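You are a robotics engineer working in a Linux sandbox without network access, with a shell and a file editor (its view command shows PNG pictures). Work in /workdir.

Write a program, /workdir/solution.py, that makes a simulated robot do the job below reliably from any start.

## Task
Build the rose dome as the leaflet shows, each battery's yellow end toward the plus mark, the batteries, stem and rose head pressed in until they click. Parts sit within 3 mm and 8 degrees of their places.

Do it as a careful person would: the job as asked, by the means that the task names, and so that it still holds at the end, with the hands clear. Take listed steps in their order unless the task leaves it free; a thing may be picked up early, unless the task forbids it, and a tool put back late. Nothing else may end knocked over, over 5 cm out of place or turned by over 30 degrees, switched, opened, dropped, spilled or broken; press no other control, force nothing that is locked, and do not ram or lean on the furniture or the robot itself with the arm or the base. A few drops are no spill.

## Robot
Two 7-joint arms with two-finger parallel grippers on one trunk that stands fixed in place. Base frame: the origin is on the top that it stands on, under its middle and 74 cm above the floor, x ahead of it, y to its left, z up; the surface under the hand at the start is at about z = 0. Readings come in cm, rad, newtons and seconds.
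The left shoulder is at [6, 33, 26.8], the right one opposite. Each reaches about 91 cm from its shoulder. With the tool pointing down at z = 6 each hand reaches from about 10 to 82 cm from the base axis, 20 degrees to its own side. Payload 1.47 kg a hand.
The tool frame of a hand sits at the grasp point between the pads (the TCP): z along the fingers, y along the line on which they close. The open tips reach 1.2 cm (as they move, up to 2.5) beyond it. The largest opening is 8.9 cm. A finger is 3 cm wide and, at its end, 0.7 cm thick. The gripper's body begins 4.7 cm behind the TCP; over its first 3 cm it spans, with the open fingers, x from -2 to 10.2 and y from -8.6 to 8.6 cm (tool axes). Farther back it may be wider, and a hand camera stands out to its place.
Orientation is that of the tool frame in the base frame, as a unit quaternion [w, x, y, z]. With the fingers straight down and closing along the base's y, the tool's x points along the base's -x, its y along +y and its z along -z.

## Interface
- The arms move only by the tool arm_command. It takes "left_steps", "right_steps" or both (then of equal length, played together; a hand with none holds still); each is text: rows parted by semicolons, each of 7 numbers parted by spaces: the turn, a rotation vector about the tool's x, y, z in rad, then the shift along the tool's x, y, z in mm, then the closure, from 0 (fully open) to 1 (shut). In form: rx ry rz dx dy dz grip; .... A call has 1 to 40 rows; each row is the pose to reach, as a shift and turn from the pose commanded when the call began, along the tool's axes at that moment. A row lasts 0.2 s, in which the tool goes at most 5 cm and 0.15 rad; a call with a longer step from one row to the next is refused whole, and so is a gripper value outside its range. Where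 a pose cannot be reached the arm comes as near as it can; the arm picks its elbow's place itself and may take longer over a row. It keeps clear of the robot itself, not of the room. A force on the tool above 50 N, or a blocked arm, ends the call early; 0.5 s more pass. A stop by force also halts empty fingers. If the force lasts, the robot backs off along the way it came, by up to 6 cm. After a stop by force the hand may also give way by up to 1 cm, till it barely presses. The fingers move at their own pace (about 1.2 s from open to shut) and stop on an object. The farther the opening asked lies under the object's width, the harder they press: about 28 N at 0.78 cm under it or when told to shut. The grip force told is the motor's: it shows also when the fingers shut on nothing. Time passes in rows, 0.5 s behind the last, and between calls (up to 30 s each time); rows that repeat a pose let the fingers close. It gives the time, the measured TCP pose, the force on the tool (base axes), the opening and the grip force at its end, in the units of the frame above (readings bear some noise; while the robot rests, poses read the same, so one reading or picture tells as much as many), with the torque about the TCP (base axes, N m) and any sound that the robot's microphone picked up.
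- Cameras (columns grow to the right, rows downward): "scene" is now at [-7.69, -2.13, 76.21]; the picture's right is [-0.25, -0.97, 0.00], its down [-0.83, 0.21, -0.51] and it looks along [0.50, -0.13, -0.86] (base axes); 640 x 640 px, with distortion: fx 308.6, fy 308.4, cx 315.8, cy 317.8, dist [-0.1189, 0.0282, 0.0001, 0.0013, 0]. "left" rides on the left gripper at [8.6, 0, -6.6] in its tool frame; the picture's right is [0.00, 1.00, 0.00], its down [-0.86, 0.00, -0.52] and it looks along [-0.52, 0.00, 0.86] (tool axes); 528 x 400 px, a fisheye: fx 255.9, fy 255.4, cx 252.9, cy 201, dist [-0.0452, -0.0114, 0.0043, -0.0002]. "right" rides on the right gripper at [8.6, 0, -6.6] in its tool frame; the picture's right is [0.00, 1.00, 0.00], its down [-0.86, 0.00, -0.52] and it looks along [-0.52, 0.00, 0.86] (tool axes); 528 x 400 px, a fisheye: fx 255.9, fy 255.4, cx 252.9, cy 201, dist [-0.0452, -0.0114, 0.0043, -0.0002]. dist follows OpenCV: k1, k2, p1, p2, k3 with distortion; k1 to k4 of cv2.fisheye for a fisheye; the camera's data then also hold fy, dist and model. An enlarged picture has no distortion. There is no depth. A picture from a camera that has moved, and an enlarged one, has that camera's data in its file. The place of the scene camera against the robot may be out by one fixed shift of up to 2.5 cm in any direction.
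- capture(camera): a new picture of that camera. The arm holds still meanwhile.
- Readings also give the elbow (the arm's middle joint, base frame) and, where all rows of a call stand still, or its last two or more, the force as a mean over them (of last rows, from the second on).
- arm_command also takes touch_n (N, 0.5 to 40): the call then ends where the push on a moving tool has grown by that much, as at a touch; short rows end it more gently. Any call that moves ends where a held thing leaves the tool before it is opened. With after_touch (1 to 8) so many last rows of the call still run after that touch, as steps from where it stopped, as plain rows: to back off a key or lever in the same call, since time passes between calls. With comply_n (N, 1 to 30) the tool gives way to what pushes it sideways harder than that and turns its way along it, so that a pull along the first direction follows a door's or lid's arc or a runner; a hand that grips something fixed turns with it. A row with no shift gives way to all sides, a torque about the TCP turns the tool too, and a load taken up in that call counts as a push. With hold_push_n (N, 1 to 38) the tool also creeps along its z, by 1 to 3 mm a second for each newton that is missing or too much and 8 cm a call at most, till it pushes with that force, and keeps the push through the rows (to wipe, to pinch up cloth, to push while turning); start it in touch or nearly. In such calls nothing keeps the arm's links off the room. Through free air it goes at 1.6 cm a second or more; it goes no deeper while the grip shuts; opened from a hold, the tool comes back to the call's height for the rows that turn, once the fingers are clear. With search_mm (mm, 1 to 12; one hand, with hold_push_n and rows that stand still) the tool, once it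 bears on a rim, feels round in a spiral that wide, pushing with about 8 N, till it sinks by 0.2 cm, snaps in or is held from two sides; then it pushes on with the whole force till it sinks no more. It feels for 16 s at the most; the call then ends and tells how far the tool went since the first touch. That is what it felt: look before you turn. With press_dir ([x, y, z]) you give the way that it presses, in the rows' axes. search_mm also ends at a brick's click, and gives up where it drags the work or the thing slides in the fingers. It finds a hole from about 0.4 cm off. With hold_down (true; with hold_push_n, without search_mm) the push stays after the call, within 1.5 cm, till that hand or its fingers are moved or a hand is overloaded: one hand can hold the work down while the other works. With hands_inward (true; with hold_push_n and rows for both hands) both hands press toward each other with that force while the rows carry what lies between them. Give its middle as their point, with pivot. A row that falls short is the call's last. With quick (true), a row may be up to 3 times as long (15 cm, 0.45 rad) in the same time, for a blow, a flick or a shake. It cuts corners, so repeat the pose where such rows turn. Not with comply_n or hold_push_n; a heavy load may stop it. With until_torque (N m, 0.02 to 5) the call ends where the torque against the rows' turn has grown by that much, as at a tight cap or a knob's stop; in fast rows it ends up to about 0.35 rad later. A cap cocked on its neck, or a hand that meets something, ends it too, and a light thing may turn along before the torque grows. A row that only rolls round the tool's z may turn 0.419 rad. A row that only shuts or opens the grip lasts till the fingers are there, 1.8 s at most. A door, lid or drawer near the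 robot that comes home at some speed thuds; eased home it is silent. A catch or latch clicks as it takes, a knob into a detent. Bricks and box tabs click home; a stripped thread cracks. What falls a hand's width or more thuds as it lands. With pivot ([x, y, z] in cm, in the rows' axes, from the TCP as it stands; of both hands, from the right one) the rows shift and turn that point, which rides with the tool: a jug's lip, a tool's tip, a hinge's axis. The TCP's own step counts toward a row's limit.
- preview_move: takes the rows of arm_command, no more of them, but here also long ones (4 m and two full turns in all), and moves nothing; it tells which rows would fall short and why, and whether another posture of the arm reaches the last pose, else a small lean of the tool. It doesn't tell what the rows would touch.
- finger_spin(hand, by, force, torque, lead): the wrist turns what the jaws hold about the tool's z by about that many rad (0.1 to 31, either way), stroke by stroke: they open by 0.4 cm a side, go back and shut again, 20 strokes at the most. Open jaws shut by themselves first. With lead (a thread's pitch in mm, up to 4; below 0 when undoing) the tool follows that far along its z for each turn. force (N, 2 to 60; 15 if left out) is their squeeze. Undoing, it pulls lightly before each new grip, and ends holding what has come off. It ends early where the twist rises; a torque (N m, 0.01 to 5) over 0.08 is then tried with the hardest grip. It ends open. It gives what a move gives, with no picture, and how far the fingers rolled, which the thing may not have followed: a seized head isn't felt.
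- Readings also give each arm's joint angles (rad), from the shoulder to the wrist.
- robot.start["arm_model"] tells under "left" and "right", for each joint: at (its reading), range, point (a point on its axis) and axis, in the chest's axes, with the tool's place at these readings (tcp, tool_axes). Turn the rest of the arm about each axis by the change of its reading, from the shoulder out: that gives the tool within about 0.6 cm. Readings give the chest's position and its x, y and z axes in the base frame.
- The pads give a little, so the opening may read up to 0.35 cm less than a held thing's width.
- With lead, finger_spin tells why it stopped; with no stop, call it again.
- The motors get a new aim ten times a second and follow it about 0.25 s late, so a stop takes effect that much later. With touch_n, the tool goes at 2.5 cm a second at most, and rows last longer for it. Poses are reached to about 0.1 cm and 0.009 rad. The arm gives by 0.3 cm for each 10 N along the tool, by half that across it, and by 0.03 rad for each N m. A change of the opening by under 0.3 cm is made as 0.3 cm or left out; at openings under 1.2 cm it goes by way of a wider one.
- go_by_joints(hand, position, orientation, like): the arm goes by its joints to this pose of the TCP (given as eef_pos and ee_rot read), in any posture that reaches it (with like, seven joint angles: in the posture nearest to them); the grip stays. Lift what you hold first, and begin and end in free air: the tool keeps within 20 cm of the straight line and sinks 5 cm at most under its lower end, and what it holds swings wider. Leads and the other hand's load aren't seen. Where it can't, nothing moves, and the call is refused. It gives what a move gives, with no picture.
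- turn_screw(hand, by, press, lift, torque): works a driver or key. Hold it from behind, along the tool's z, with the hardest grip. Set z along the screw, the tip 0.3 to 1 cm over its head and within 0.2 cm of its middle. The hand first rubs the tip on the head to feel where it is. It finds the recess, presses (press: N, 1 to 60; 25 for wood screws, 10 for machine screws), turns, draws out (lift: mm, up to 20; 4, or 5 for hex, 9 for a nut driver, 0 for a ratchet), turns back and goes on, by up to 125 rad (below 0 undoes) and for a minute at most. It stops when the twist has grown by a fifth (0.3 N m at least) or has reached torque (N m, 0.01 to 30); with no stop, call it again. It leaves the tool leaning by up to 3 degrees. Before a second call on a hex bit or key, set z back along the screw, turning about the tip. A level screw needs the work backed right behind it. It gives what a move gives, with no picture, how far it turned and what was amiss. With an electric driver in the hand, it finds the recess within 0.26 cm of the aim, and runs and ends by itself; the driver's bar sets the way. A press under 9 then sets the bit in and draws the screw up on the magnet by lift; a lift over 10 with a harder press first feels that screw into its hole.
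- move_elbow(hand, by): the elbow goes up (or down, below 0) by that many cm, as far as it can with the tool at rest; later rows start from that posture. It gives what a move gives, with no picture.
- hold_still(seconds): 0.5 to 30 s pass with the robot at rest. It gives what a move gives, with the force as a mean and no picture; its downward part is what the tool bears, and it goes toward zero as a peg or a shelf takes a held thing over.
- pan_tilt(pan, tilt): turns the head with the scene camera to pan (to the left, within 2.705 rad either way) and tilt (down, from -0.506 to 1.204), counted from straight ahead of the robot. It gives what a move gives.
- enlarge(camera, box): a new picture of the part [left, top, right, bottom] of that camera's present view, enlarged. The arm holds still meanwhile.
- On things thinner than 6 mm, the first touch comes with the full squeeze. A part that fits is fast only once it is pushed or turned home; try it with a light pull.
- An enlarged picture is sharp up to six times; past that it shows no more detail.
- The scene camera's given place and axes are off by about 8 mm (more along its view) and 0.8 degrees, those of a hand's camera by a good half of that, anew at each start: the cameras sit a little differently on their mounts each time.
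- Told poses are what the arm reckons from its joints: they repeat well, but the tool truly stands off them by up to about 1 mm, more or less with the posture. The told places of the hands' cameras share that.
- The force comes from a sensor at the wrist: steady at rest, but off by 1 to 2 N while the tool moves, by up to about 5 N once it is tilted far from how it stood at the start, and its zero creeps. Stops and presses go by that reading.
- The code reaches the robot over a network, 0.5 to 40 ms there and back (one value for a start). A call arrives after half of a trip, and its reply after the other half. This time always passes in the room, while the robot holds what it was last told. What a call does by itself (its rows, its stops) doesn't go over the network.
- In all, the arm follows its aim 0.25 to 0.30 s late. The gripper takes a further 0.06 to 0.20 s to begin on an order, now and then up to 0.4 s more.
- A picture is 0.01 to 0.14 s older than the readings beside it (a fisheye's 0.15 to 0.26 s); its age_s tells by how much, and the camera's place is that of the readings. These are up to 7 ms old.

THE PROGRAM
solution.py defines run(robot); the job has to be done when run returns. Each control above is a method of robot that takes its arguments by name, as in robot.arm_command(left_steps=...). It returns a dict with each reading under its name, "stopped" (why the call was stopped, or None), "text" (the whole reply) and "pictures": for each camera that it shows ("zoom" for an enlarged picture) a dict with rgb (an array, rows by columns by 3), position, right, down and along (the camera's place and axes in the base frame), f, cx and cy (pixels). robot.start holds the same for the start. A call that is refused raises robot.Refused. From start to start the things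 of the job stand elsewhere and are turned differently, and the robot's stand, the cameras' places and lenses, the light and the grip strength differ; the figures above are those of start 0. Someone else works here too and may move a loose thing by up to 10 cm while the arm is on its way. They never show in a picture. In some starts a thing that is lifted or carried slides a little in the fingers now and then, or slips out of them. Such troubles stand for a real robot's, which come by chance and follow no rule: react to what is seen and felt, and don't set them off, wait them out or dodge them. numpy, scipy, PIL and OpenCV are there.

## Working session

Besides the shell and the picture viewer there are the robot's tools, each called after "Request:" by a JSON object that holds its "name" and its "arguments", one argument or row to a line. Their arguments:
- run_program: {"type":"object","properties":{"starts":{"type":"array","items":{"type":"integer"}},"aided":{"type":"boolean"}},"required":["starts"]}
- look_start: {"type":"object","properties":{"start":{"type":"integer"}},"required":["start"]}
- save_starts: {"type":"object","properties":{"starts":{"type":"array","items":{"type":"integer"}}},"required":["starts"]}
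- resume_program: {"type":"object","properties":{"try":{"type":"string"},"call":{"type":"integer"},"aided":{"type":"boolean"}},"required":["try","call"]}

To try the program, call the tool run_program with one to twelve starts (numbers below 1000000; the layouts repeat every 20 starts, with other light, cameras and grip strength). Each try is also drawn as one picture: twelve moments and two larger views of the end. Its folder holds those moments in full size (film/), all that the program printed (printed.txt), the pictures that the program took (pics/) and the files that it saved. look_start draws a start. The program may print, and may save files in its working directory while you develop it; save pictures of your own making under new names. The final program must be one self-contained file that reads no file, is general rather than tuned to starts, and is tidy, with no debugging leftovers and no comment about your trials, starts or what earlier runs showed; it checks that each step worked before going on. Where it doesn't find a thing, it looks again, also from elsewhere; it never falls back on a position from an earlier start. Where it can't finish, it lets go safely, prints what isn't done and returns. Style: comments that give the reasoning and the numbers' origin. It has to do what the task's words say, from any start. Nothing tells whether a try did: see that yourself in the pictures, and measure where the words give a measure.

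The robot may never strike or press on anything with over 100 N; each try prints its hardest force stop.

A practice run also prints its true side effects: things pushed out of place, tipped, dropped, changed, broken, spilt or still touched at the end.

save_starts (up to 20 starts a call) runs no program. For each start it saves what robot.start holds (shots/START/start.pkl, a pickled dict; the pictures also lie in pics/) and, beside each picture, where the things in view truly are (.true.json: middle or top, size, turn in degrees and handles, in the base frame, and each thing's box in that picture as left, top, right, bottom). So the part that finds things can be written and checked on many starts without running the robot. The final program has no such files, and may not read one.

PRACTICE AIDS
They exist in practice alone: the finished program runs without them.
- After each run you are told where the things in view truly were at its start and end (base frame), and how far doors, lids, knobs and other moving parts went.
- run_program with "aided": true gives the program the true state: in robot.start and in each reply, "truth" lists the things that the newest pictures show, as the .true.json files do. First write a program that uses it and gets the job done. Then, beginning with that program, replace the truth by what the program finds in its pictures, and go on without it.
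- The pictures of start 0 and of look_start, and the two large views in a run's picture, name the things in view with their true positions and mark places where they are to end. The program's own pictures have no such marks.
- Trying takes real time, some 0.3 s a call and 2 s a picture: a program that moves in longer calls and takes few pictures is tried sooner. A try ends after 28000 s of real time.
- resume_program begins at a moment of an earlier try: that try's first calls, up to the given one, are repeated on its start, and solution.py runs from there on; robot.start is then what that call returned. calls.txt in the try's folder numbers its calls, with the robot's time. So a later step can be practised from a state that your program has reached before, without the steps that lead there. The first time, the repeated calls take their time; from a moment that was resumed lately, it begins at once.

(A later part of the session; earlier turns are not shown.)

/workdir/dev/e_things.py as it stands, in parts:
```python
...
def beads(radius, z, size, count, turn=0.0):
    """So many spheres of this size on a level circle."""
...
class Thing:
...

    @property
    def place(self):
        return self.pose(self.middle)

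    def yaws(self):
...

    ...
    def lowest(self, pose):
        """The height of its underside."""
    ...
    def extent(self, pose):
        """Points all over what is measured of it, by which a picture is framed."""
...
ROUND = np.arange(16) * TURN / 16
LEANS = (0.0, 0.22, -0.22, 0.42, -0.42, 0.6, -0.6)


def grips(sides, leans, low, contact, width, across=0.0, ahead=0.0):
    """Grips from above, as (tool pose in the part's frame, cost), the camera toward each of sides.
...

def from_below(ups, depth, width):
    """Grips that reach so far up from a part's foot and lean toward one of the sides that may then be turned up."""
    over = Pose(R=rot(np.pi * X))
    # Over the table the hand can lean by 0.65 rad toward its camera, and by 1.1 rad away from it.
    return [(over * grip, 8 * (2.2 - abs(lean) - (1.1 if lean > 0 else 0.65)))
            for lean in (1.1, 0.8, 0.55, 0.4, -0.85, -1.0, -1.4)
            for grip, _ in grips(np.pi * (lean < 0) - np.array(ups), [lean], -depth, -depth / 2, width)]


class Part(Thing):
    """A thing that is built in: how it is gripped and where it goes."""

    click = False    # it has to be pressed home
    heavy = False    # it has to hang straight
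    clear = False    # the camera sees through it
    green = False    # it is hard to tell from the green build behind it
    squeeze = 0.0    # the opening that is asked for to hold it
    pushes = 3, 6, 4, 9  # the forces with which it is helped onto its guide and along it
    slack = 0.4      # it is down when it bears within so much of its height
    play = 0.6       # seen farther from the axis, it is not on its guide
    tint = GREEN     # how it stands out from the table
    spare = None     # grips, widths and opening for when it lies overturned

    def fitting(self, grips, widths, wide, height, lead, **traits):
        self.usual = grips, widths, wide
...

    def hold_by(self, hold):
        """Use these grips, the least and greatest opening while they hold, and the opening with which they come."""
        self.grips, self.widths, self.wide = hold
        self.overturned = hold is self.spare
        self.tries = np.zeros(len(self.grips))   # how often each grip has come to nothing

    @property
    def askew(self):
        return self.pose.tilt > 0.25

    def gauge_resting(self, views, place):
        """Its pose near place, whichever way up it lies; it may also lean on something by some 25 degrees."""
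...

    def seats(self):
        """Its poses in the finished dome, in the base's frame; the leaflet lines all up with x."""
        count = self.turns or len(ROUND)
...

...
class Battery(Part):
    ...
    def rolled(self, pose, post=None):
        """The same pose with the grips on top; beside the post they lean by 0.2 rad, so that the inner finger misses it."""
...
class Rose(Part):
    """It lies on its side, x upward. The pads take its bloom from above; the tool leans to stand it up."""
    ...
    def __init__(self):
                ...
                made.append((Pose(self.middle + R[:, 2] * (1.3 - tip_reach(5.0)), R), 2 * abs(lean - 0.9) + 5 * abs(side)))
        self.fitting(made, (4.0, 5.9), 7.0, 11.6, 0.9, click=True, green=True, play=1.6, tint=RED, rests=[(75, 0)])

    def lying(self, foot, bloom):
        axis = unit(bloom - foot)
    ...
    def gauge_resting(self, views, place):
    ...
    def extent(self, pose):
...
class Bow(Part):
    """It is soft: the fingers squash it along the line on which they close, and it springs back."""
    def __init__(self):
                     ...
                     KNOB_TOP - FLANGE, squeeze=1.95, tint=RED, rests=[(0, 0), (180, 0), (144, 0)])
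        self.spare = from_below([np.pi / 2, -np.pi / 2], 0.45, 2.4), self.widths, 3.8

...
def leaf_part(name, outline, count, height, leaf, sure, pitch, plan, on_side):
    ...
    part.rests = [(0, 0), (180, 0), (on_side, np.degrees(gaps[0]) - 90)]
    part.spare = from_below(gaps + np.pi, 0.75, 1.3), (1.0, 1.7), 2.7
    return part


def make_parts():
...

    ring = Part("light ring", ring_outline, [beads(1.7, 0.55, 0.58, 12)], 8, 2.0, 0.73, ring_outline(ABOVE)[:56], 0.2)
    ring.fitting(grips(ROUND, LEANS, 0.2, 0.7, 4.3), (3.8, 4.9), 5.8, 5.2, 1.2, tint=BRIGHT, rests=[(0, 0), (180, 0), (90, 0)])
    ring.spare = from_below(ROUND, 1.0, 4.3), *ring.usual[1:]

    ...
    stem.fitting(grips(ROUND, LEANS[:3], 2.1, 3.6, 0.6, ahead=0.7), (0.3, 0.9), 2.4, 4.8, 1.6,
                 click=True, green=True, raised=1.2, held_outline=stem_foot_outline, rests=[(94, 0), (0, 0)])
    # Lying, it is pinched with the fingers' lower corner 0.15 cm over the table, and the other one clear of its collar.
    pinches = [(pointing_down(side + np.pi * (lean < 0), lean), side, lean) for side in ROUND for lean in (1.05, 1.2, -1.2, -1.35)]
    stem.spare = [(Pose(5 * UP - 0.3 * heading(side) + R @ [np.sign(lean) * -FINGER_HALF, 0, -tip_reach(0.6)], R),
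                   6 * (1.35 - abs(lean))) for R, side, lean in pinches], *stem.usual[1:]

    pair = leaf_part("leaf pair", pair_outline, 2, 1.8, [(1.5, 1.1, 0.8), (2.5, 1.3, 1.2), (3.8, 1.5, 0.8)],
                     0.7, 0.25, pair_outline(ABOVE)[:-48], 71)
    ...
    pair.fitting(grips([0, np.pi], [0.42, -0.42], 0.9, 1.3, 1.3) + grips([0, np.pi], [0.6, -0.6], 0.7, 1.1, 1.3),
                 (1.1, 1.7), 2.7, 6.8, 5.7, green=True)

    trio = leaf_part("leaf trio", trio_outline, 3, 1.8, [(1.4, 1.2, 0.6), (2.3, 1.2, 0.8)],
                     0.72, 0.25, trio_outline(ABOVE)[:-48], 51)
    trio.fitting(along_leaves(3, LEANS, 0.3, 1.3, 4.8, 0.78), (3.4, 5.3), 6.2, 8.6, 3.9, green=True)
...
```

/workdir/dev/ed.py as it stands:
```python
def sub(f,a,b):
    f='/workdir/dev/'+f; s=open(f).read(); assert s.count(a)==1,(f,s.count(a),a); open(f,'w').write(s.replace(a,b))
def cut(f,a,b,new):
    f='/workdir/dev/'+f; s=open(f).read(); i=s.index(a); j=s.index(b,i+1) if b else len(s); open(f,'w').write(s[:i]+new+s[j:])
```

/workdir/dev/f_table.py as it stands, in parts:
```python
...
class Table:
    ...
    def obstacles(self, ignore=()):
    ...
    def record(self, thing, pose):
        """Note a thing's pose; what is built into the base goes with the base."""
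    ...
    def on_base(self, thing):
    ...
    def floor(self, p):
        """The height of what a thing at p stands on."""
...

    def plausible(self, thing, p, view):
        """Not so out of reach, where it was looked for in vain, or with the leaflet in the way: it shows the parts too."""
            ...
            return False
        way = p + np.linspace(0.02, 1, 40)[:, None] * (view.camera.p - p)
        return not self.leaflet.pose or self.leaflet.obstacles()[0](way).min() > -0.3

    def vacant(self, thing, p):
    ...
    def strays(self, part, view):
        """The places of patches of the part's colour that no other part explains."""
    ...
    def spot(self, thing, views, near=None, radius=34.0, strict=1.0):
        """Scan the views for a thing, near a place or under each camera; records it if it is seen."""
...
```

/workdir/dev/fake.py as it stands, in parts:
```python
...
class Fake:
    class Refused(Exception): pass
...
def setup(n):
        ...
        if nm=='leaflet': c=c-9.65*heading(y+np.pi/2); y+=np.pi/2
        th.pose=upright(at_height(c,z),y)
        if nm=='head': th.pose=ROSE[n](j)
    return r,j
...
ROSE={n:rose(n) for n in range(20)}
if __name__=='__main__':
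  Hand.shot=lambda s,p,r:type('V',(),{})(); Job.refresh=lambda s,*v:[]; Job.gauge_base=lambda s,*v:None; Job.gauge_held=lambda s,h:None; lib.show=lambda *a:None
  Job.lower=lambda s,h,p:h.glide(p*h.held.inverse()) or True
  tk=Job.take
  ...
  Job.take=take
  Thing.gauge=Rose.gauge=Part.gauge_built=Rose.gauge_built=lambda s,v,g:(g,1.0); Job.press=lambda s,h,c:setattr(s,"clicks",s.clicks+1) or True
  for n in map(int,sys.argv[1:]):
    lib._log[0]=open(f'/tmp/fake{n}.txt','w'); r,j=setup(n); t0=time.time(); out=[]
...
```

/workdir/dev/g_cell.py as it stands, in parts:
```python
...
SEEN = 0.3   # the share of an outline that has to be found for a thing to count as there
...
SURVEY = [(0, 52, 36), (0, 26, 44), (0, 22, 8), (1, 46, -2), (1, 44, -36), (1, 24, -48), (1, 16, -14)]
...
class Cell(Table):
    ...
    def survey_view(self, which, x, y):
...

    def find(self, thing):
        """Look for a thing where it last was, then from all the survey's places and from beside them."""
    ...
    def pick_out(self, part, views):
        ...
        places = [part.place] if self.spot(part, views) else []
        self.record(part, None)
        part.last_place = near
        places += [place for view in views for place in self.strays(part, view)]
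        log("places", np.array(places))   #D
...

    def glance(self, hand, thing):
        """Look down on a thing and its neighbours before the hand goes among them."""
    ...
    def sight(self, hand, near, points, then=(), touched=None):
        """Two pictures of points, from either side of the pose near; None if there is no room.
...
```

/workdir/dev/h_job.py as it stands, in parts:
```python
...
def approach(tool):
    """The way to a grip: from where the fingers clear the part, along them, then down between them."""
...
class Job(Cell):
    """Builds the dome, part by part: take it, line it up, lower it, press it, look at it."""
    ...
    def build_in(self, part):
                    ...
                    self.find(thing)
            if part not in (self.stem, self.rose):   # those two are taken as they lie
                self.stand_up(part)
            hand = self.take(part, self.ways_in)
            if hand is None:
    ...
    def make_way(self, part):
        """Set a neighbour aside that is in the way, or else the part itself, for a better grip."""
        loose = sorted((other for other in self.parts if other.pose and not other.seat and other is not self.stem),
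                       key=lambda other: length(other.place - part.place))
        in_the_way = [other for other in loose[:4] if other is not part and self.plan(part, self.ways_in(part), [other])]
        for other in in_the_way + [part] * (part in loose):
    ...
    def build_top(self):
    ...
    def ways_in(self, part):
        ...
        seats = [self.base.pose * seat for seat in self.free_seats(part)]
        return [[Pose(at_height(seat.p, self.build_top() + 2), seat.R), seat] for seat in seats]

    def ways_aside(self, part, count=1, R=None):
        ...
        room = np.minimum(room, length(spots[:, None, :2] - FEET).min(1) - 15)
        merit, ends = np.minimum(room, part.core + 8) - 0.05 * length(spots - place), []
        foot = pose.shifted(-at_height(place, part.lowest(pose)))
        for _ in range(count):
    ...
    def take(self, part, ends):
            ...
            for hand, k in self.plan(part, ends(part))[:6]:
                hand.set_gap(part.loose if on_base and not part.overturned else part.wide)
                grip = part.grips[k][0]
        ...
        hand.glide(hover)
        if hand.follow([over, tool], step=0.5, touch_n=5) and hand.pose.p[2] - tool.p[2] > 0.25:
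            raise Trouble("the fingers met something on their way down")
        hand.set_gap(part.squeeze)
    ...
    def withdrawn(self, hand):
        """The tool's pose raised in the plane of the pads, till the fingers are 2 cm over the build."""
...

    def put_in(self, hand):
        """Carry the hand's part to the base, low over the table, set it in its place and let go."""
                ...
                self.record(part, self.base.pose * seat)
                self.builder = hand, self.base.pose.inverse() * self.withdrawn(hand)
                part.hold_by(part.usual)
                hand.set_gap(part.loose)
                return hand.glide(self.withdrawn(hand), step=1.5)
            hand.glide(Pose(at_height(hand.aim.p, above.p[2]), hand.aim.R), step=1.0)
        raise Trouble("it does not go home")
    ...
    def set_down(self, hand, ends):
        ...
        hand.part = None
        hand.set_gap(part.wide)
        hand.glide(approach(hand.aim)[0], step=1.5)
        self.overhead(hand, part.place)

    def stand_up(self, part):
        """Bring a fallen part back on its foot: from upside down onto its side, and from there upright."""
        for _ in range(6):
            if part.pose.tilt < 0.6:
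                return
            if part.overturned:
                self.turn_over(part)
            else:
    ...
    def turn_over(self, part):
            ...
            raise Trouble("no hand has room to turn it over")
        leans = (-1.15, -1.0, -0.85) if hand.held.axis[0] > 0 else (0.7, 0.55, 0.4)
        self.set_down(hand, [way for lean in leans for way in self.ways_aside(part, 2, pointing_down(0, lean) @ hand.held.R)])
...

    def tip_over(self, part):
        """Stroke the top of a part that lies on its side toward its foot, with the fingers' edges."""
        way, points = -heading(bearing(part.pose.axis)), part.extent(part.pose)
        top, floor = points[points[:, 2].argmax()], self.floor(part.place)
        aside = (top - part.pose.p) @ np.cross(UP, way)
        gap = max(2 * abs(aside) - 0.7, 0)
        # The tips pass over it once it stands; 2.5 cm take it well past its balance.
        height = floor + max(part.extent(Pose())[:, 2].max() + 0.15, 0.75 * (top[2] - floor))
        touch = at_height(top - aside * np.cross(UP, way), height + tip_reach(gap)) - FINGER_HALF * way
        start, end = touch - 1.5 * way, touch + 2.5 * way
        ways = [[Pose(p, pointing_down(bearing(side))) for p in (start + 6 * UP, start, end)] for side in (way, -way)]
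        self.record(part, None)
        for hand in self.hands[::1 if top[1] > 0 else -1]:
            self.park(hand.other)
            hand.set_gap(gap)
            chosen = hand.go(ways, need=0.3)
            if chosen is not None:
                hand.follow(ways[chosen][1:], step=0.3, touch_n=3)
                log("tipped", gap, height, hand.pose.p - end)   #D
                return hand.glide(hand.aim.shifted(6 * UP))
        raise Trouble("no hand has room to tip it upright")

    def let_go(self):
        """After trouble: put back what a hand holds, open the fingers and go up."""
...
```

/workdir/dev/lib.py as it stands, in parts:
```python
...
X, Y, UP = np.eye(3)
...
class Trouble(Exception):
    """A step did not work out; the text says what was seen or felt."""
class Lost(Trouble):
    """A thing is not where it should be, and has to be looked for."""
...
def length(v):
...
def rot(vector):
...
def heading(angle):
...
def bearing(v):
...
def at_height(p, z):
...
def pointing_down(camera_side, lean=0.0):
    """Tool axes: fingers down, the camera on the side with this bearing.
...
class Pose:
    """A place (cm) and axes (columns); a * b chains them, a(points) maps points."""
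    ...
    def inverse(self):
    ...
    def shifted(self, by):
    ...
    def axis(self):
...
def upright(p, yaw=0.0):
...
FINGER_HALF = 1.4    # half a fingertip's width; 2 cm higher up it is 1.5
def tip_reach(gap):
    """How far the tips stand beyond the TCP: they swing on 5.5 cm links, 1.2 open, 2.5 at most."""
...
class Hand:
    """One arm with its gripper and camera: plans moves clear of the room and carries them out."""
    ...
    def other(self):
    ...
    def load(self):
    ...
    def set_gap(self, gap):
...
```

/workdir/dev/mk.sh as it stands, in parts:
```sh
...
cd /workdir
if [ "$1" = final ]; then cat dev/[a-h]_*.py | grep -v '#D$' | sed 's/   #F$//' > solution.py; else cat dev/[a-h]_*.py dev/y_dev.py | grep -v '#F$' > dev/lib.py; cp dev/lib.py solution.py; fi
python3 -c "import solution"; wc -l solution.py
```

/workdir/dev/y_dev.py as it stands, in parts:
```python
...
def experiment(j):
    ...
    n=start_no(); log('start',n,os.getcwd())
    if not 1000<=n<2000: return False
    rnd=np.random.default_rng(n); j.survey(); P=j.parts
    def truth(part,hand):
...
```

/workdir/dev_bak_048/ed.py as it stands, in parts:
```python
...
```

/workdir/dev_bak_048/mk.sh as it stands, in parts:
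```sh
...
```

```bash
cd /workdir; cat > /tmp/e2.py <<'E'
import sys; sys.path.insert(0,'dev')
from ed import *
cut('g_cell.py','    def find(self, thing):','    def glance(self','''    def views_round(self, near):
        """Views from over a place, then from all the survey's places, then from beside each of those."""
        spots = [(int(near[1] < 0), *near[:2])] + sorted(SURVEY, key=lambda spot: length(spot[1:] - near[:2]))
        return (self.survey_view(which, x + dx, y + dy) for dx, dy in ((0, 0), (7, -7)) for which, x, y in spots)

    def find(self, thing):
        """Look for a thing where it last was, and from there on everywhere."""
        log("FIND", thing.name)   #D
        self.record(thing, None)
        self.blind |= thing in (self.dome, self.base)
        if thing.rests and self.calibrated:
            self.pick_out(thing)
        else:
            any(self.spot(thing, views) for views in self.views_round(thing.last_place))
        if thing.pose is None:
            raise Trouble(f"the {thing.name} is nowhere to be seen")
        self.blind = not all(tall.pose for tall in (self.leaflet, self.dome, self.base))

    def leads(self, part, views):
        """Where in the views a fallen part may lie, the likeliest place first. It rolls by up to about 35 cm."""
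        near = part.last_place
        leads = [(length((place - near)[:2]), place) for view in views for place in self.strays(part, view)]
        leads += [(10.0, near)] * self.plausible(part, near)   # on the moss, green does not show
        if self.spot(part, views):
            leads.append((min(length((part.place - near)[:2]), 5.0), part.place))
        part.pose, part.last_place = None, near
        return [place for far, place in sorted(leads, key=lambda lead: lead[0]) if far < 35]

    def pick_out(self, part):
        """Look for a part that may have fallen, at up to eight places from close by, and record how it lies."""
        looked, pose, best = [], None, SEEN + 0.05
        for views in self.views_round(part.last_place):
            for place in self.leads(part, views):
                # Another green thing may score up to 0.4; more than that is the part itself.
                if best < 0.45 and len(looked) < 8 and all(length((place - other)[:2]) > 2.5 for other in looked):
                    looked.append(place)
                    found, score = self.size_up(part, place)
                    part.misses += [place] * ((score < SEEN) + (score < 0.2))
                    if score > best:
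                        pose, best = found, score
            if pose or len(looked) == 8:
                break
        self.record(part, pose)
        if pose:
            part.lies(self.base.place if self.on_base(part) else None)

    def size_up(self, part, place):
        """The pose in which the part best explains what is seen at a place from four sides, and its score."""
        place = at_height(place, self.floor(place))
        points, views = place + beads(5, 1, 0, 8)[:, :3], []
        for hand in self.hands[::1 if place[1] > 0 else -1]:
            hand.set_gap(7)
            for side in bearing(place - hand.chain.shoulder) + np.array([1, -1, 0, 2, -2, np.pi]):
                if len(views) < 4:
                    views += self.sight(hand, Pose(place + 9 * UP, pointing_down(side)), points) or []
            if views:
                pose, score = part.gauge_resting(views, place)   #D
                show("rest_" + part.name, views, [(pose, part.outline)])   #D
                log("size up", part.name, pose.p, "tilt %.0f score %.2f" % (np.degrees(pose.tilt), score))   #D
                return pose, score   #D
                return part.gauge_resting(views, place)   #F
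        return None, 0.0

''')
sub('f_table.py','def plausible(self, thing, p, view):','def plausible(self, thing, p, view=None):')
sub('f_table.py','''        way = p + np.linspace(0.02, 1, 40)[:, None] * (view.camera.p - p)
        return not self.leaflet.pose or self.leaflet.obstacles()[0](way).min() > -0.3
''','''        if view is None or self.leaflet.pose is None:
            return True
        return self.leaflet.obstacles()[0](p + np.linspace(0.02, 1, 40)[:, None] * (view.camera.p - p)).min() > -0.3
''')
sub('e_things.py','''    @property
    def askew(self):
        return self.pose.tilt > 0.25
''','''    def lies(self, post):
        """Choose the grips for the way it has come to lie; post: where the base is, if it lies on that."""
        self.hold_by(self.spare if self.spare and self.pose.tilt > self.too_far else self.usual)

    @property
    def askew(self):
        return self.pose.tilt > 0.25
''')
sub('e_things.py','''    spare = None     # grips, widths and opening for when it lies overturned
''','''    spare = None     # grips, widths and opening for when it lies overturned,
    too_far = 1.9    # which is from this tilt on
''')
sub('e_things.py','''    def seats(self):
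        return [self.rolled(''','''    def lies(self, post):
        super().lies(post)
        self.pose = self.rolled(self.pose, post)

    def seats(self):
        return [self.rolled(''')
sub('e_things.py','rests=[(94, 0), (0, 0)])','rests=[(94, 0), (0, 0)], too_far=0.6)')
sub('e_things.py','tint=BRIGHT,','tint=3 * BRIGHT,')
sub('h_job.py','''        self.record(part, None)
        if on_base:
''','''        part.pose, part.misses = None, []
        if on_base:
''')
E
python3 /tmp/e2.py; dev/mk.sh
python3 - <<'E'
import re
s=open('/workdir/dev/fake.py').read()
s=s.replace('Thing.gauge=Rose.gauge=Part.gauge_built=Rose.gauge_built=','Thing.gauge=Rose.gauge=Part.gauge_built=Rose.gauge_built=Bow.gauge_built=')
s=s.replace("        th.pose=upright(at_height(c,z),y)\n","        th.pose=upright(at_height(c,z),y); th.last_place=th.place\n")
s=s.replace("if __name__=='__main__':\n","def stub():\n")
s=s.replace("  for n in map(int,sys.argv[1:]):","if __name__=='__main__':\n  stub()\n  for n in map(int,sys.argv[1:]):")
s=s.replace("  Hand.shot=lambda","  Job.centre_dome=lambda s,p:None\n  Hand.shot=lambda")
open('/workdir/dev/fake.py','w').write(s)
E
cd dev; timeout 500 python3 fake.py 6 2>&1 | tail -5; cd ..; cat > /tmp/tip.py <<'E'
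import sys; sys.path.insert(0,'/workdir/dev')
from fake import *
stub(); lib._log[0]=sys.stdout
r,j=setup(13); j.blind=False
for h in j.hands: h.follow([Pose(at_height(h.aim.p,38),h.aim.R)])
p=j.parts[5]; p.pose=Pose(*pickle.load(open('/workdir/runs/048_start1113/m153_rest_pair.pkl','rb'))[0])
print(p.pose.p,p.pose.axis,[(t.name,t.place) for t in j.things if t.pose and length(t.place-p.place)<20])
j.tip_over(p)
E
python3 /tmp/tip.py 2>&1 | tail; grep -n -B22 "153_rest_pair" runs/048_start1113/log.txt | cut -c1-200
```

```text
2506 solution.py
6 25s 91 156 r r r r l l l l r r r
[ 23.88 -44.23   0.69] [ 0.12 -0.94  0.31] [('bow', array([ 37.5, -38.4,   0. ])), ('leaf pair', array([ 23.88, -44.23,   0.69]))]
Traceback (most recent call last):
  File "/tmp/tip.py", line 8, in <module>
    j.tip_over(p)
    ~~~~~~~~~~^^^
  File "/workdir/dev/lib.py", line 2378, in tip_over
    raise Trouble("no hand has room to tip it upright")
lib.Trouble: no hand has room to tip it upright
751- [ 26.71 -99.43   1.  ]
752- [ 24.39 -48.42   1.  ]
753- [ 39.99 -12.07   3.4 ]
754- [ 37.19  -9.37   3.4 ]]
755-  rest 0 0 0.15 tilt 6
756-  rest 180 0 0.22 tilt 170
757-  rest 71 0.0 0.63 tilt 72
758-  [151_rest_pair cpu 1020]
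759-size up leaf pair [ 23.97 -47.2    0.77] tilt 72 score 0.63
760-TRUE leaf pair ([24.0, -48.1, 1.0], 71)
761-tipped 3.6609308709637354 1.95 [ 0.01  0.05 -0.03]
762-FIND leaf pair
763-  [152_find cpu 1020]
764-places [[ 72.62 -51.72   1.  ]
765- [ 41.12 -67.88   1.  ]
766- [ 24.29 -45.48   1.  ]
767- [ 50.31 -13.48   1.  ]
768- [ 40.08 -11.97   3.4 ]
769- [ 37.27  -9.26   3.4 ]]
770-  rest 0 0 0.13 tilt 6
771-  rest 180 0 0.19 tilt 175
772-  rest 71 0.0 0.63 tilt 72
773:  [153_rest_pair cpu 1034]
```

```bash
cd /workdir
cat > /tmp/e3.py <<'E'
import sys; sys.path.insert(0,'dev')
from ed import *
sub('e_things.py','''    spare = None     # grips, widths and opening for when it lies overturned,
    too_far = 1.9    # which is from this tilt on
''','''    overturned = None   # the hold by which it is turned over when it lies upside down
    sideways = None     # the hold by which it is built in straight from lying on its side
''')
cut('e_things.py','    def hold_by(self, hold):','    @property\n    def askew','''    def hold_by(self, hold):
        """A hold is a list of grips, the least and greatest opening while they hold, and the opening with which they come."""
        self.hold = self.grips, self.widths, self.wide = hold
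        self.tries = np.zeros(len(self.grips))   # how often each grip has come to nothing

    def lies(self, post):
        """Choose the hold for the way it has come to lie; post: where the base is, if it lies on that."""
        self.hold_by(self.pose.tilt > 1.9 and self.overturned or self.pose.tilt > STANDING and self.sideways or self.usual)

''')
sub('e_things.py','''LEANS = (0.0, 0.22, -0.22, 0.42, -0.42, 0.6, -0.6)
''','''LEANS = (0.0, 0.22, -0.22, 0.42, -0.42, 0.6, -0.6)
STANDING = 0.6   # up to this tilt a part stands on its foot
''')
cut('e_things.py','def from_below(','class Part(Thing)','''def from_below(ups, depth, width):
    """Grips that reach so far up from a part's foot and lean toward one of the sides that may then be turned up."""
    over = Pose(R=rot(np.pi * X))
    # Over the table the hand can lean by 0.65 rad toward its camera, and by 1.1 rad away from it.
    return [(over * grip, 25 * (2.2 - abs(lean) - (1.1 if lean > 0 else 0.65)))
            for lean in (1.1, 0.8, 0.65, 0.55, 0.4, -0.85, -1.0, -1.1, -1.4)
            for grip, _ in grips(np.pi * (lean < 0) - np.array(ups), [lean], -depth, -depth / 2, width)]


def from_beside(sides, leans, height, past, width, edge):
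    """Grips of a part that lies on one of its sides: they lean so far from its axis, toward the side that is up.

    The fingertips' upper (edge 1) or lower (edge -1) corner is at this height of the part, so far past its axis.
    """
    made = []
    for lean in leans:
        for side in sides:
            R = pointing_down(side + np.pi * (lean < 0), lean)
            corner = height * UP - past * heading(side)
            made.append((Pose(corner + R @ [edge * np.sign(lean) * FINGER_HALF, 0, -tip_reach(width)], R), 6 * abs(abs(lean) - 1.3)))
    return made


''')
cut('e_things.py','    pinches = [','    pair = leaf_part','''    stem.sideways = from_beside(ROUND, (1.05, 1.2, -1.2, -1.35), 5.0, 0.3, 0.6, -1), *stem.usual[1:]

''')
sub('e_things.py',', too_far=0.6)',')')
sub('e_things.py','''(1.1, 1.7), 2.7, 6.8, 5.7, green=True)
''','''(1.1, 1.7), 2.7, 6.8, 5.7, green=True)
    # On its side it is too squat to be tipped up: it would only slide. Its hub is free up to 0.8 cm from the foot.
    pair.sideways = from_beside([np.pi / 2, -np.pi / 2], (-1.24, -1.35), 0.5, 0.35, 1.3, -1), (1.0, 1.7), 2.3
''')
for a in ('self.spare = from_below','part.spare = from_below','ring.spare = from_below'):
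    sub('e_things.py',a,a.replace('spare','overturned'))
sub('e_things.py','''play=1.6, tint=RED, rests=[(75, 0)])
''','''play=1.6, tint=RED, rests=[(75, 0)])
        self.sideways = self.usual
''')
sub('h_job.py','''            if part not in (self.stem, self.rose):   # those two are taken as they lie
                self.stand_up(part)
''','''            self.stand_up(part)
''')
sub('h_job.py','on_base and not part.overturned else','on_base and part.hold is part.usual else')
sub('h_job.py','''        if hand.follow([over, tool], step=0.5, touch_n=5) and hand.pose.p[2] - tool.p[2] > 0.25:
''','''        # Reaching for the foot of a fallen part, the fingers may come down on its leaves or loops a little early.
        if (hand.follow([over, tool], step=0.5, touch_n=5)
                and hand.pose.p[2] - tool.p[2] > (0.25 if part.hold is part.usual else 0.45)):
''')
sub('h_job.py','''                self.builder = hand, self.base.pose.inverse() * self.withdrawn(hand)
                part.hold_by(part.usual)
                hand.set_gap(part.loose)
                return hand.glide(self.withdrawn(hand), step=1.5)
''','''                self.release(hand, part, part.loose)
                self.builder = hand, self.base.pose.inverse() * self.withdrawn(hand)
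                return hand.glide(self.withdrawn(hand), step=1.5)
''')
sub('h_job.py','''    def put_in(self, hand):''','''    def release(self, hand, part, opening):
        """Open the fingers. Where they may be under the part, they back out level before they go up."""
        hand.set_gap(opening)
        if part.hold is not part.usual:
            hand.follow([hand.aim.shifted(-4 * heading(bearing(hand.aim.axis)))], step=0.4, touch_n=4)
            part.hold_by(part.usual)

    def put_in(self, hand):''')
sub('h_job.py','''        hand.set_gap(part.wide)
        hand.glide(approach(hand.aim)[0], step=1.5)
        self.overhead(hand, part.place)
''','''        self.release(hand, part, part.wide)
        part.lies(None)
        hand.glide(approach(hand.aim)[0], step=1.5)
        self.overhead(hand, part.place)
''')
sub('h_job.py','''            if part.pose.tilt < 0.6:
                return
            if part.overturned:
''','''            if part.pose.tilt < STANDING or part.hold is part.sideways:
                return
            if part.hold is part.overturned:
''')
sub('h_job.py','leans = (-1.15, -1.0, -0.85) if hand.held.axis[0] > 0 else (0.7, 0.55, 0.4)','leans = (-1.2, -1.1, -1.0, -0.85) if hand.held.axis[0] > 0 else (0.75, 0.65, 0.55, 0.4)')
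cut('h_job.py','    def tip_over(self, part):','    def let_go(self):','''    def tip_over(self, part):
        """Stroke the top of a part that lies on its side toward its foot, with the fingers shut."""
        way, points = -heading(bearing(part.pose.axis)), part.extent(part.pose)
        top, floor = points[points[:, 2] > points[:, 2].max() - 0.2].mean(0), self.floor(part.place)
        # The tips pass over it once it stands; 1.5 cm take it well past its balance.
        height = floor + max(part.extent(Pose())[:, 2].max() + 0.15, 0.75 * (top[2] - floor))
        strokes = grips(bearing(way) + ROUND[::4], LEANS[:5], height, height + 0.3, 0)
        ways = [[tool.shifted(at_height(top, 0) + by) for by in (6 * UP - 3.5 * way, -3.5 * way, 1.5 * way)] for tool, _ in strokes]
        self.record(part, None)
        for hand in self.hands[::1 if top[1] > 0 else -1]:
            self.park(hand.other)
            hand.set_gap(0)
            chosen = hand.go(ways, [cost for _, cost in strokes], need=0.3)
            if chosen is not None:
                hand.follow(ways[chosen][1:], step=0.3, touch_n=3)
                log("tipped", chosen, height, hand.pose.p - ways[chosen][-1].p)   #D
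                return hand.glide(hand.aim.shifted(6 * UP))
        raise Trouble("no hand has room to tip it upright")

''')
E
python3 /tmp/e3.py; dev/mk.sh; grep -n "spare\|overturned" dev/[a-h]_*.py | cut -c1-160
```

```text
2526 solution.py
dev/b_arm.py:216:        The cost is infinite where no posture follows the way with the needed room to spare.
dev/e_things.py:212:    overturned = None   # the hold by which it is turned over when it lies upside down
dev/e_things.py:233:        self.hold_by(self.pose.tilt > 1.9 and self.overturned or self.pose.tilt > STANDING and self.sideways or self.usual)
dev/e_things.py:398:        self.overturned = from_below([np.pi / 2, -np.pi / 2], 0.45, 2.4), self.widths, 3.8
dev/e_things.py:420:    part.overturned = from_below(gaps + np.pi, 0.75, 1.3), (1.0, 1.7), 2.7
dev/e_things.py:433:    ring.overturned = from_below(ROUND, 1.0, 4.3), *ring.usual[1:]
dev/h_job.py:419:        spare = self.ways_aside(part, 5)
dev/h_job.py:420:        ways = [[pose * hand.held.inverse() for pose in way] for way in ends + spare]
dev/h_job.py:421:        costs = [20 * way[-1].tilt + 6 * (way in spare) for way in ends + spare]
dev/h_job.py:438:            if part.hold is part.overturned:
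```

```bash
cd /workdir; cat > /tmp/e4.py <<'E'
import sys; sys.path.insert(0,'dev')
from ed import *
sub('e_things.py','past, width, edge):','past, width):')
sub('e_things.py',"The fingertips' upper (edge 1) or lower (edge -1) corner is at this height of the part, so far past its axis.","The fingertips' corner that is farther from the part's foot is at this height of it, so far past its axis.")
sub('e_things.py','[edge * np.sign(lean)','[np.sign(lean)')
sub('e_things.py','5.0, 0.3, 0.6, -1)','5.0, 0.3, 0.6)')
sub('e_things.py','(-1.24, -1.35), 0.5, 0.35, 1.3, -1)','(-1.15, -1.24, -1.3), 0.45, 0.5, 1.3)')
E
python3 /tmp/e4.py; dev/mk.sh; cat > /tmp/side.py <<'E'
import sys; sys.path.insert(0,'/workdir/dev')
from fake import *
stub()
rnd=np.random.default_rng(1)
for n in map(int,sys.argv[1:]):
    lib._log[0]=open(f'/tmp/fake{n}.txt','w'); r,j=setup(n); j.blind=False; out=[]
    for h in j.hands: h.follow([Pose(at_height(h.aim.p,38),h.aim.R)])
    for k,p in enumerate(j.parts[:6]):
        if k>=4:
            w=j.ways_aside(p,3)[rnd.integers(24)][-1]; t,b=p.rests[0 if k==4 else 2]
            rest=Pose(R=rot(np.radians(t)*heading(np.radians(b)))); rest=rest.shifted(-at_height(rest(p.solid[:,:3].mean(0)),p.lowest(rest)))
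            if k==5: rest=rest.shifted((.61-rest.p[2])*UP)
            p.pose=upright(at_height(w.p,0),rnd.uniform(0,7))*rest; p.lies(None)
            o=j.plan(p,j.ways_in(p)); out.append(f'{p.name} at {p.place.round(0)} room>0:{(j.finger_room(p)>0).sum()} opts {len(o)}')
            try: j.build_in(p); out.append('ok')
            except Trouble as e:
                out.append(f'[{e}]')
                for h in j.hands: h.part=None
        if not p.seat: p.seat=j.free_seats(p)[0]; p.pose=j.base.pose*p.seat
    print(n,j.base.place.round(0),round(np.degrees(j.base.pose.yaw)),*out,flush=True)
E
(timeout 560 python3 /tmp/side.py 0 1 2 3 4 5 6 7 8 9 > /tmp/o1 2>&1 & timeout 560 python3 /tmp/side.py 10 11 12 13 14 15 16 17 18 19 > /tmp/o2 2>&1; wait); cat /tmp/o1 /tmp/o2 | cut -c1-250;  python3 /tmp/tip.py 2>&1 | tail -3
```

```text
2526 solution.py
0 [ 38. -13.   0.] 128 stem at [41. 51.  1.] room>0:4 opts 4 ok leaf pair at [24. 43.  1.] room>0:3 opts 0 [no hand has room to take it and build it in]
1 [33.  2.  0.] -170 stem at [24. 38.  1.] room>0:4 opts 4 ok leaf pair at [25. 36.  1.] room>0:3 opts 0 [no hand has room to take it and build it in]
2 [22. -1.  0.] -96 stem at [24. 44.  1.] room>0:4 opts 4 ok leaf pair at [ 31. -46.   1.] room>0:3 opts 0 [no hand has room to take it and build it in]
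3 [43.  2.  0.] 41 stem at [28. 47.  1.] room>0:4 opts 0 [no hand has room to take it and build it in] leaf pair at [23. -8.  1.] room>0:3 opts 0 [no hand has room to take it and build it in]
4 [ 22. -12.   0.] -96 stem at [53. 48.  1.] room>0:4 opts 4 ok leaf pair at [19.  7.  1.] room>0:3 opts 0 [no hand has room to take it and build it in]
5 [ 39. -12.   0.] -7 stem at [22. 52.  1.] room>0:4 opts 4 ok leaf pair at [40.  9.  1.] room>0:3 opts 0 [no hand has room to take it and build it in]
6 [ 28. -10.   0.] -94 stem at [ 44. -51.   1.] room>0:4 opts 1 ok leaf pair at [ 48. -49.   1.] room>0:3 opts 0 [no hand has room to take it and build it in]
7 [35. -6.  0.] -105 stem at [48. 46.  1.] room>0:4 opts 4 ok leaf pair at [27. 46.  1.] room>0:3 opts 0 [no hand has room to take it and build it in]
8 [37.  6.  0.] 0 stem at [ 36. -46.   1.] room>0:4 opts 4 ok leaf pair at [ 21. -16.   1.] room>0:3 opts 0 [no hand has room to take it and build it in]
9 [19. -7.  0.] 111 stem at [17. 52.  1.] room>0:4 opts 4 ok leaf pair at [29. 48.  1.] room>0:3 opts 0 [no hand has room to take it and build it in]
10 [37. 14.  0.] -106 stem at [24. 53.  1.] room>0:4 opts 4 ok leaf pair at [ 47. -39.   1.] room>0:3 opts 0 [no hand has room to take it and build it in]
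11 [36. -2.  0.] -92 stem at [17. 48.  1.] room>0:4 opts 4 ok leaf pair at [ 47. -49.   1.] room>0:3 opts 0 [no hand has room to take it and build it in]
12 [ 23. -12.   0.] -33 stem at [31. 46.  1.] room>0:4 opts 2 ok leaf pair at [ 33. -51.   1.] room>0:3 opts 0 [no hand has room to take it and build it in]
13 [ 37. -11.   0.] 173 stem at [ 28. -48.   1.] room>0:4 opts 4 ok leaf pair at [21. 49.  1.] room>0:3 opts 0 [no hand has room to take it and build it in]
14 [15. 10.  0.] 17 stem at [25. -7.  1.] room>0:4 opts 1 ok leaf pair at [37. 14.  1.] room>0:3 opts 0 [no hand has room to take it and build it in]
15 [35.  5.  0.] -87 stem at [22. 52.  1.] room>0:4 opts 4 ok leaf pair at [ 40. -16.   1.] room>0:3 opts 0 [no hand has room to take it and build it in]
16 [28. -2.  0.] 149 stem at [ 24. -51.   1.] room>0:4 opts 4 ok leaf pair at [ 28. -22.   1.] room>0:3 opts 0 [no hand has room to take it and build it in]
17 [ 35. -12.   0.] -99 stem at [48. 46.  1.] room>0:4 opts 2 ok leaf pair at [47. 51.  1.] room>0:3 opts 0 [no hand has room to take it and build it in]
18 [22.  6.  0.] 5 stem at [ 33. -39.   1.] room>0:4 opts 0 [no hand has room to take it and build it in] leaf pair at [ 31. -41.   1.] room>0:3 opts 0 [no hand has room to take it and build it in]
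19 [36. 13.  0.] -90 stem at [ 47. -33.   1.] room>0:4 opts 1 ok leaf pair at [47. 26.  1.] room>0:3 opts 0 [no hand has room to take it and build it in]
[ 23.88 -44.23   0.69] [ 0.12 -0.94  0.31] [('bow', array([ 37.5, -38.4,   0. ])), ('leaf pair', array([ 23.88, -44.23,   0.69]))]
tipped 7 1.95 [0. 0. 0.]
```

```bash
cd /workdir; cat > /tmp/e5.py <<'E'
import sys; sys.path.insert(0,'dev')
from ed import *
sub('h_job.py','''        return [[Pose(at_height(seat.p, self.build_top() + 2), seat.R), seat] for seat in seats]
''','''        over = 2.0 if part.hold is part.usual else 4.5   # other holds have the fingers lower than its foot
        return [[Pose(at_height(seat.p, self.build_top() + over), seat.R), seat] for seat in seats]
''')
sub('h_job.py','''            hand.follow([hand.aim.shifted(-4 * heading(bearing(hand.aim.axis)))], step=0.4, touch_n=4)
''','''            eased = hand.aim.shifted(0.25 * UP)
            hand.follow([eased, eased.shifted(-4 * heading(bearing(eased.axis)))], step=0.4, touch_n=4)
''')
E
python3 /tmp/e5.py; dev/mk.sh; (timeout 560 python3 /tmp/side.py 0 1 2 3 4 5 6 7 8 9 > /tmp/o1 2>&1 & timeout 560 python3 /tmp/side.py 10 11 12 13 14 15 16 17 18 19 > /tmp/o2 2>&1; wait); cat /tmp/o1 /tmp/o2 | sed 's/no hand has room to take it and build it in/X/g' | cut -c1-250
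```

```text
2528 solution.py
0 [ 38. -13.   0.] 128 stem at [41. 51.  1.] room>0:4 opts 4 ok leaf pair at [24. 43.  1.] room>0:3 opts 1 ok
1 [33.  2.  0.] -170 stem at [24. 38.  1.] room>0:4 opts 4 ok leaf pair at [25. 36.  1.] room>0:3 opts 0 [X]
2 [22. -1.  0.] -96 stem at [24. 44.  1.] room>0:4 opts 4 ok leaf pair at [ 31. -46.   1.] room>0:3 opts 3 ok
3 [43.  2.  0.] 41 stem at [28. 47.  1.] room>0:4 opts 0 [X] leaf pair at [23. -8.  1.] room>0:3 opts 6 ok
4 [ 22. -12.   0.] -96 stem at [53. 48.  1.] room>0:4 opts 4 ok leaf pair at [19.  7.  1.] room>0:3 opts 6 ok
5 [ 39. -12.   0.] -7 stem at [22. 52.  1.] room>0:4 opts 4 ok leaf pair at [40.  9.  1.] room>0:3 opts 6 ok
6 [ 28. -10.   0.] -94 stem at [ 44. -51.   1.] room>0:4 opts 1 ok leaf pair at [ 48. -49.   1.] room>0:3 opts 3 ok
7 [35. -6.  0.] -105 stem at [48. 46.  1.] room>0:4 opts 4 ok leaf pair at [27. 46.  1.] room>0:3 opts 2 ok
8 [37.  6.  0.] 0 stem at [ 36. -46.   1.] room>0:4 opts 4 ok leaf pair at [ 21. -16.   1.] room>0:3 opts 6 ok
9 [19. -7.  0.] 111 stem at [17. 52.  1.] room>0:4 opts 4 ok leaf pair at [29. 48.  1.] room>0:3 opts 3 ok
10 [37. 14.  0.] -106 stem at [24. 53.  1.] room>0:4 opts 4 ok leaf pair at [ 47. -39.   1.] room>0:3 opts 3 ok
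11 [36. -2.  0.] -92 stem at [17. 48.  1.] room>0:4 opts 4 ok leaf pair at [ 47. -49.   1.] room>0:3 opts 3 ok
12 [ 23. -12.   0.] -33 stem at [31. 46.  1.] room>0:4 opts 2 ok leaf pair at [ 33. -51.   1.] room>0:3 opts 3 ok
13 [ 37. -11.   0.] 173 stem at [ 28. -48.   1.] room>0:4 opts 4 ok leaf pair at [21. 49.  1.] room>0:3 opts 3 ok
14 [15. 10.  0.] 17 stem at [25. -7.  1.] room>0:4 opts 1 ok leaf pair at [37. 14.  1.] room>0:3 opts 6 ok
15 [35.  5.  0.] -87 stem at [22. 52.  1.] room>0:4 opts 4 ok leaf pair at [ 40. -16.   1.] room>0:3 opts 6 ok
16 [28. -2.  0.] 149 stem at [ 24. -51.   1.] room>0:4 opts 4 ok leaf pair at [ 28. -22.   1.] room>0:3 opts 6 ok
17 [ 35. -12.   0.] -99 stem at [48. 46.  1.] room>0:4 opts 2 ok leaf pair at [47. 51.  1.] room>0:3 opts 3 ok
18 [22.  6.  0.] 5 stem at [ 33. -39.   1.] room>0:4 opts 0 [X] leaf pair at [ 31. -41.   1.] room>0:3 opts 3 ok
19 [36. 13.  0.] -90 stem at [ 47. -33.   1.] room>0:4 opts 1 ok leaf pair at [47. 26.  1.] room>0:3 opts 5 ok
```

```bash
cd /workdir; cat > /tmp/e6.py <<'E'
import sys; sys.path.insert(0,'dev')
from ed import *
sub('h_job.py','''        loose = sorted((other for other in self.parts if other.pose and not other.seat and other is not self.stem),
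                       key=lambda other: length(other.place - part.place))
''','''        loose = [other for other in self.parts if other.pose and not other.seat and (other is not self.stem or other.askew)]
        loose.sort(key=lambda other: length(other.place - part.place))
''')
sub('h_job.py','''        merit, ends = np.minimum(room, part.core + 8) - 0.05 * length(spots - place), []
''','''        merit, ends = np.minimum(room, part.core + 8) - 0.03 * (length(spots - place) + length(spots - 35 * X)), []
''')
sub('y_dev.py','''    if not 1000<=n<2000: return False
''','''    if 2000<=n<3000: return forced(j,n)
    if not 1000<=n<2000: return False
''')
open('dev/y_dev.py','a').write('''
def forced(j,n):
    """Whole build with forced drops; parts chosen by the hundreds digit."""
    rnd=np.random.default_rng(n); P=j.parts; g=n//100%10
    todo={0:[4,5,6,10],1:[0,3,5,7],2:[1,4,7,8],3:[2,3,6,10],4:[4,5],5:[3,6,7,10]}.get(g) or list(rnd.choice([0,1,2,3,4,5,6,7,8,10],4,replace=False))
    p0,f0,b0=j.put_in,j.find,j.build_in
    def truth(part):
        t=true_of(j,part,part.last_place,j.hands[int(part.last_place[1]<0)]); log('TRUE',part.name,t and (t['centre'],t['tilt']))
    def find(part):
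        try: f0(part)
        finally: truth(part)
    def put_in(hand):
        part=hand.part; k=P.index(part)
        if k not in todo: return p0(hand)
        todo.remove(k); now=hand.aim*hand.held; s=min(rnd.uniform(0,1.15),1)*(k!=10 or .6); z=max(now.p[2],6)+s*(j.build_top()+4-6)*(k!=10 or .6)
        c=at_height(now.p+s*(j.base.place-now.p),z)
        hand.go([[upright(c+d*UP,a)*Pose(R=now.R)*hand.held.inverse()] for a in ROUND for d in (0,6)],[d for a in ROUND for d in (0,6)])
        shake_off(j,hand,rnd,.1,1.5*(k!=2 or .3)); raise Lost(part,'was dropped')
    def build_in(part):
        if j.last['clock']>2600: raise j.robot.Refused('dev time is up')
        b0(part)
    j.find,j.put_in,j.build_in=find,put_in,build_in
    return False
''')
E
python3 /tmp/e6.py; dev/mk.sh; grep -h "^SLIP" runs/03[3-7]*/log.txt runs/04[37]*/log.txt | cut -c1-150
```

```text
2552 solution.py
SLIP leaf trio [25.09 -6.43 14.49] 3.28 1.2 stopped in row 3 (right hand): the held thing left the tool; the commanded pose is now the measured one
SLIP leaf pair [25.6  20.95 14.73] 0.0 22.7 stopped (right hand): the held thing left the tool; the commanded pose is now the measured one
SLIP dome [ 42.76 -35.8    6.07] 0.0 16.1 stopped in row 7 (right hand): the held thing left the tool; the commanded pose is now the measured one
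SLIP battery [40.81  4.4   5.76] 0.0 21.3 stopped in row 6 (left hand): the held thing left the tool; the commanded pose is now the measured one
SLIP rose head [32.96  4.69 10.57] 0.76 1.5 stopped (right hand): the held thing left the tool; the commanded pose is now the measured one
SLIP bow [ 38.13 -12.94  21.87] 2.77 0.4 None
SLIP bow [33.34  2.82 22.27] 2.73 0.0 None
SLIP bow [21.66 -1.46 22.44] 2.72 0.1 None
SLIP bow [42.71  1.56 22.37] 2.71 0.1 None
SLIP bow [ 21.84 -11.97  22.4 ] 2.79 0.0 None
SLIP bow [ 38.54 -12.    22.44] 2.75 0.1 None
SLIP bow [28.33 -9.89 22.4 ] 2.75 0.4 None
SLIP bow [35.36 -5.73 22.41] 2.76 0.1 None
SLIP bow [37.04  5.41 22.44] 2.71 0.1 None
SLIP bow [19.48 -6.78 22.4 ] 2.81 0.0 None
SLIP battery [15.94  7.16  4.65] 0.0 18.5 stopped in row 10 (left hand): the held thing left the tool; the commanded pose is now the measured one
```

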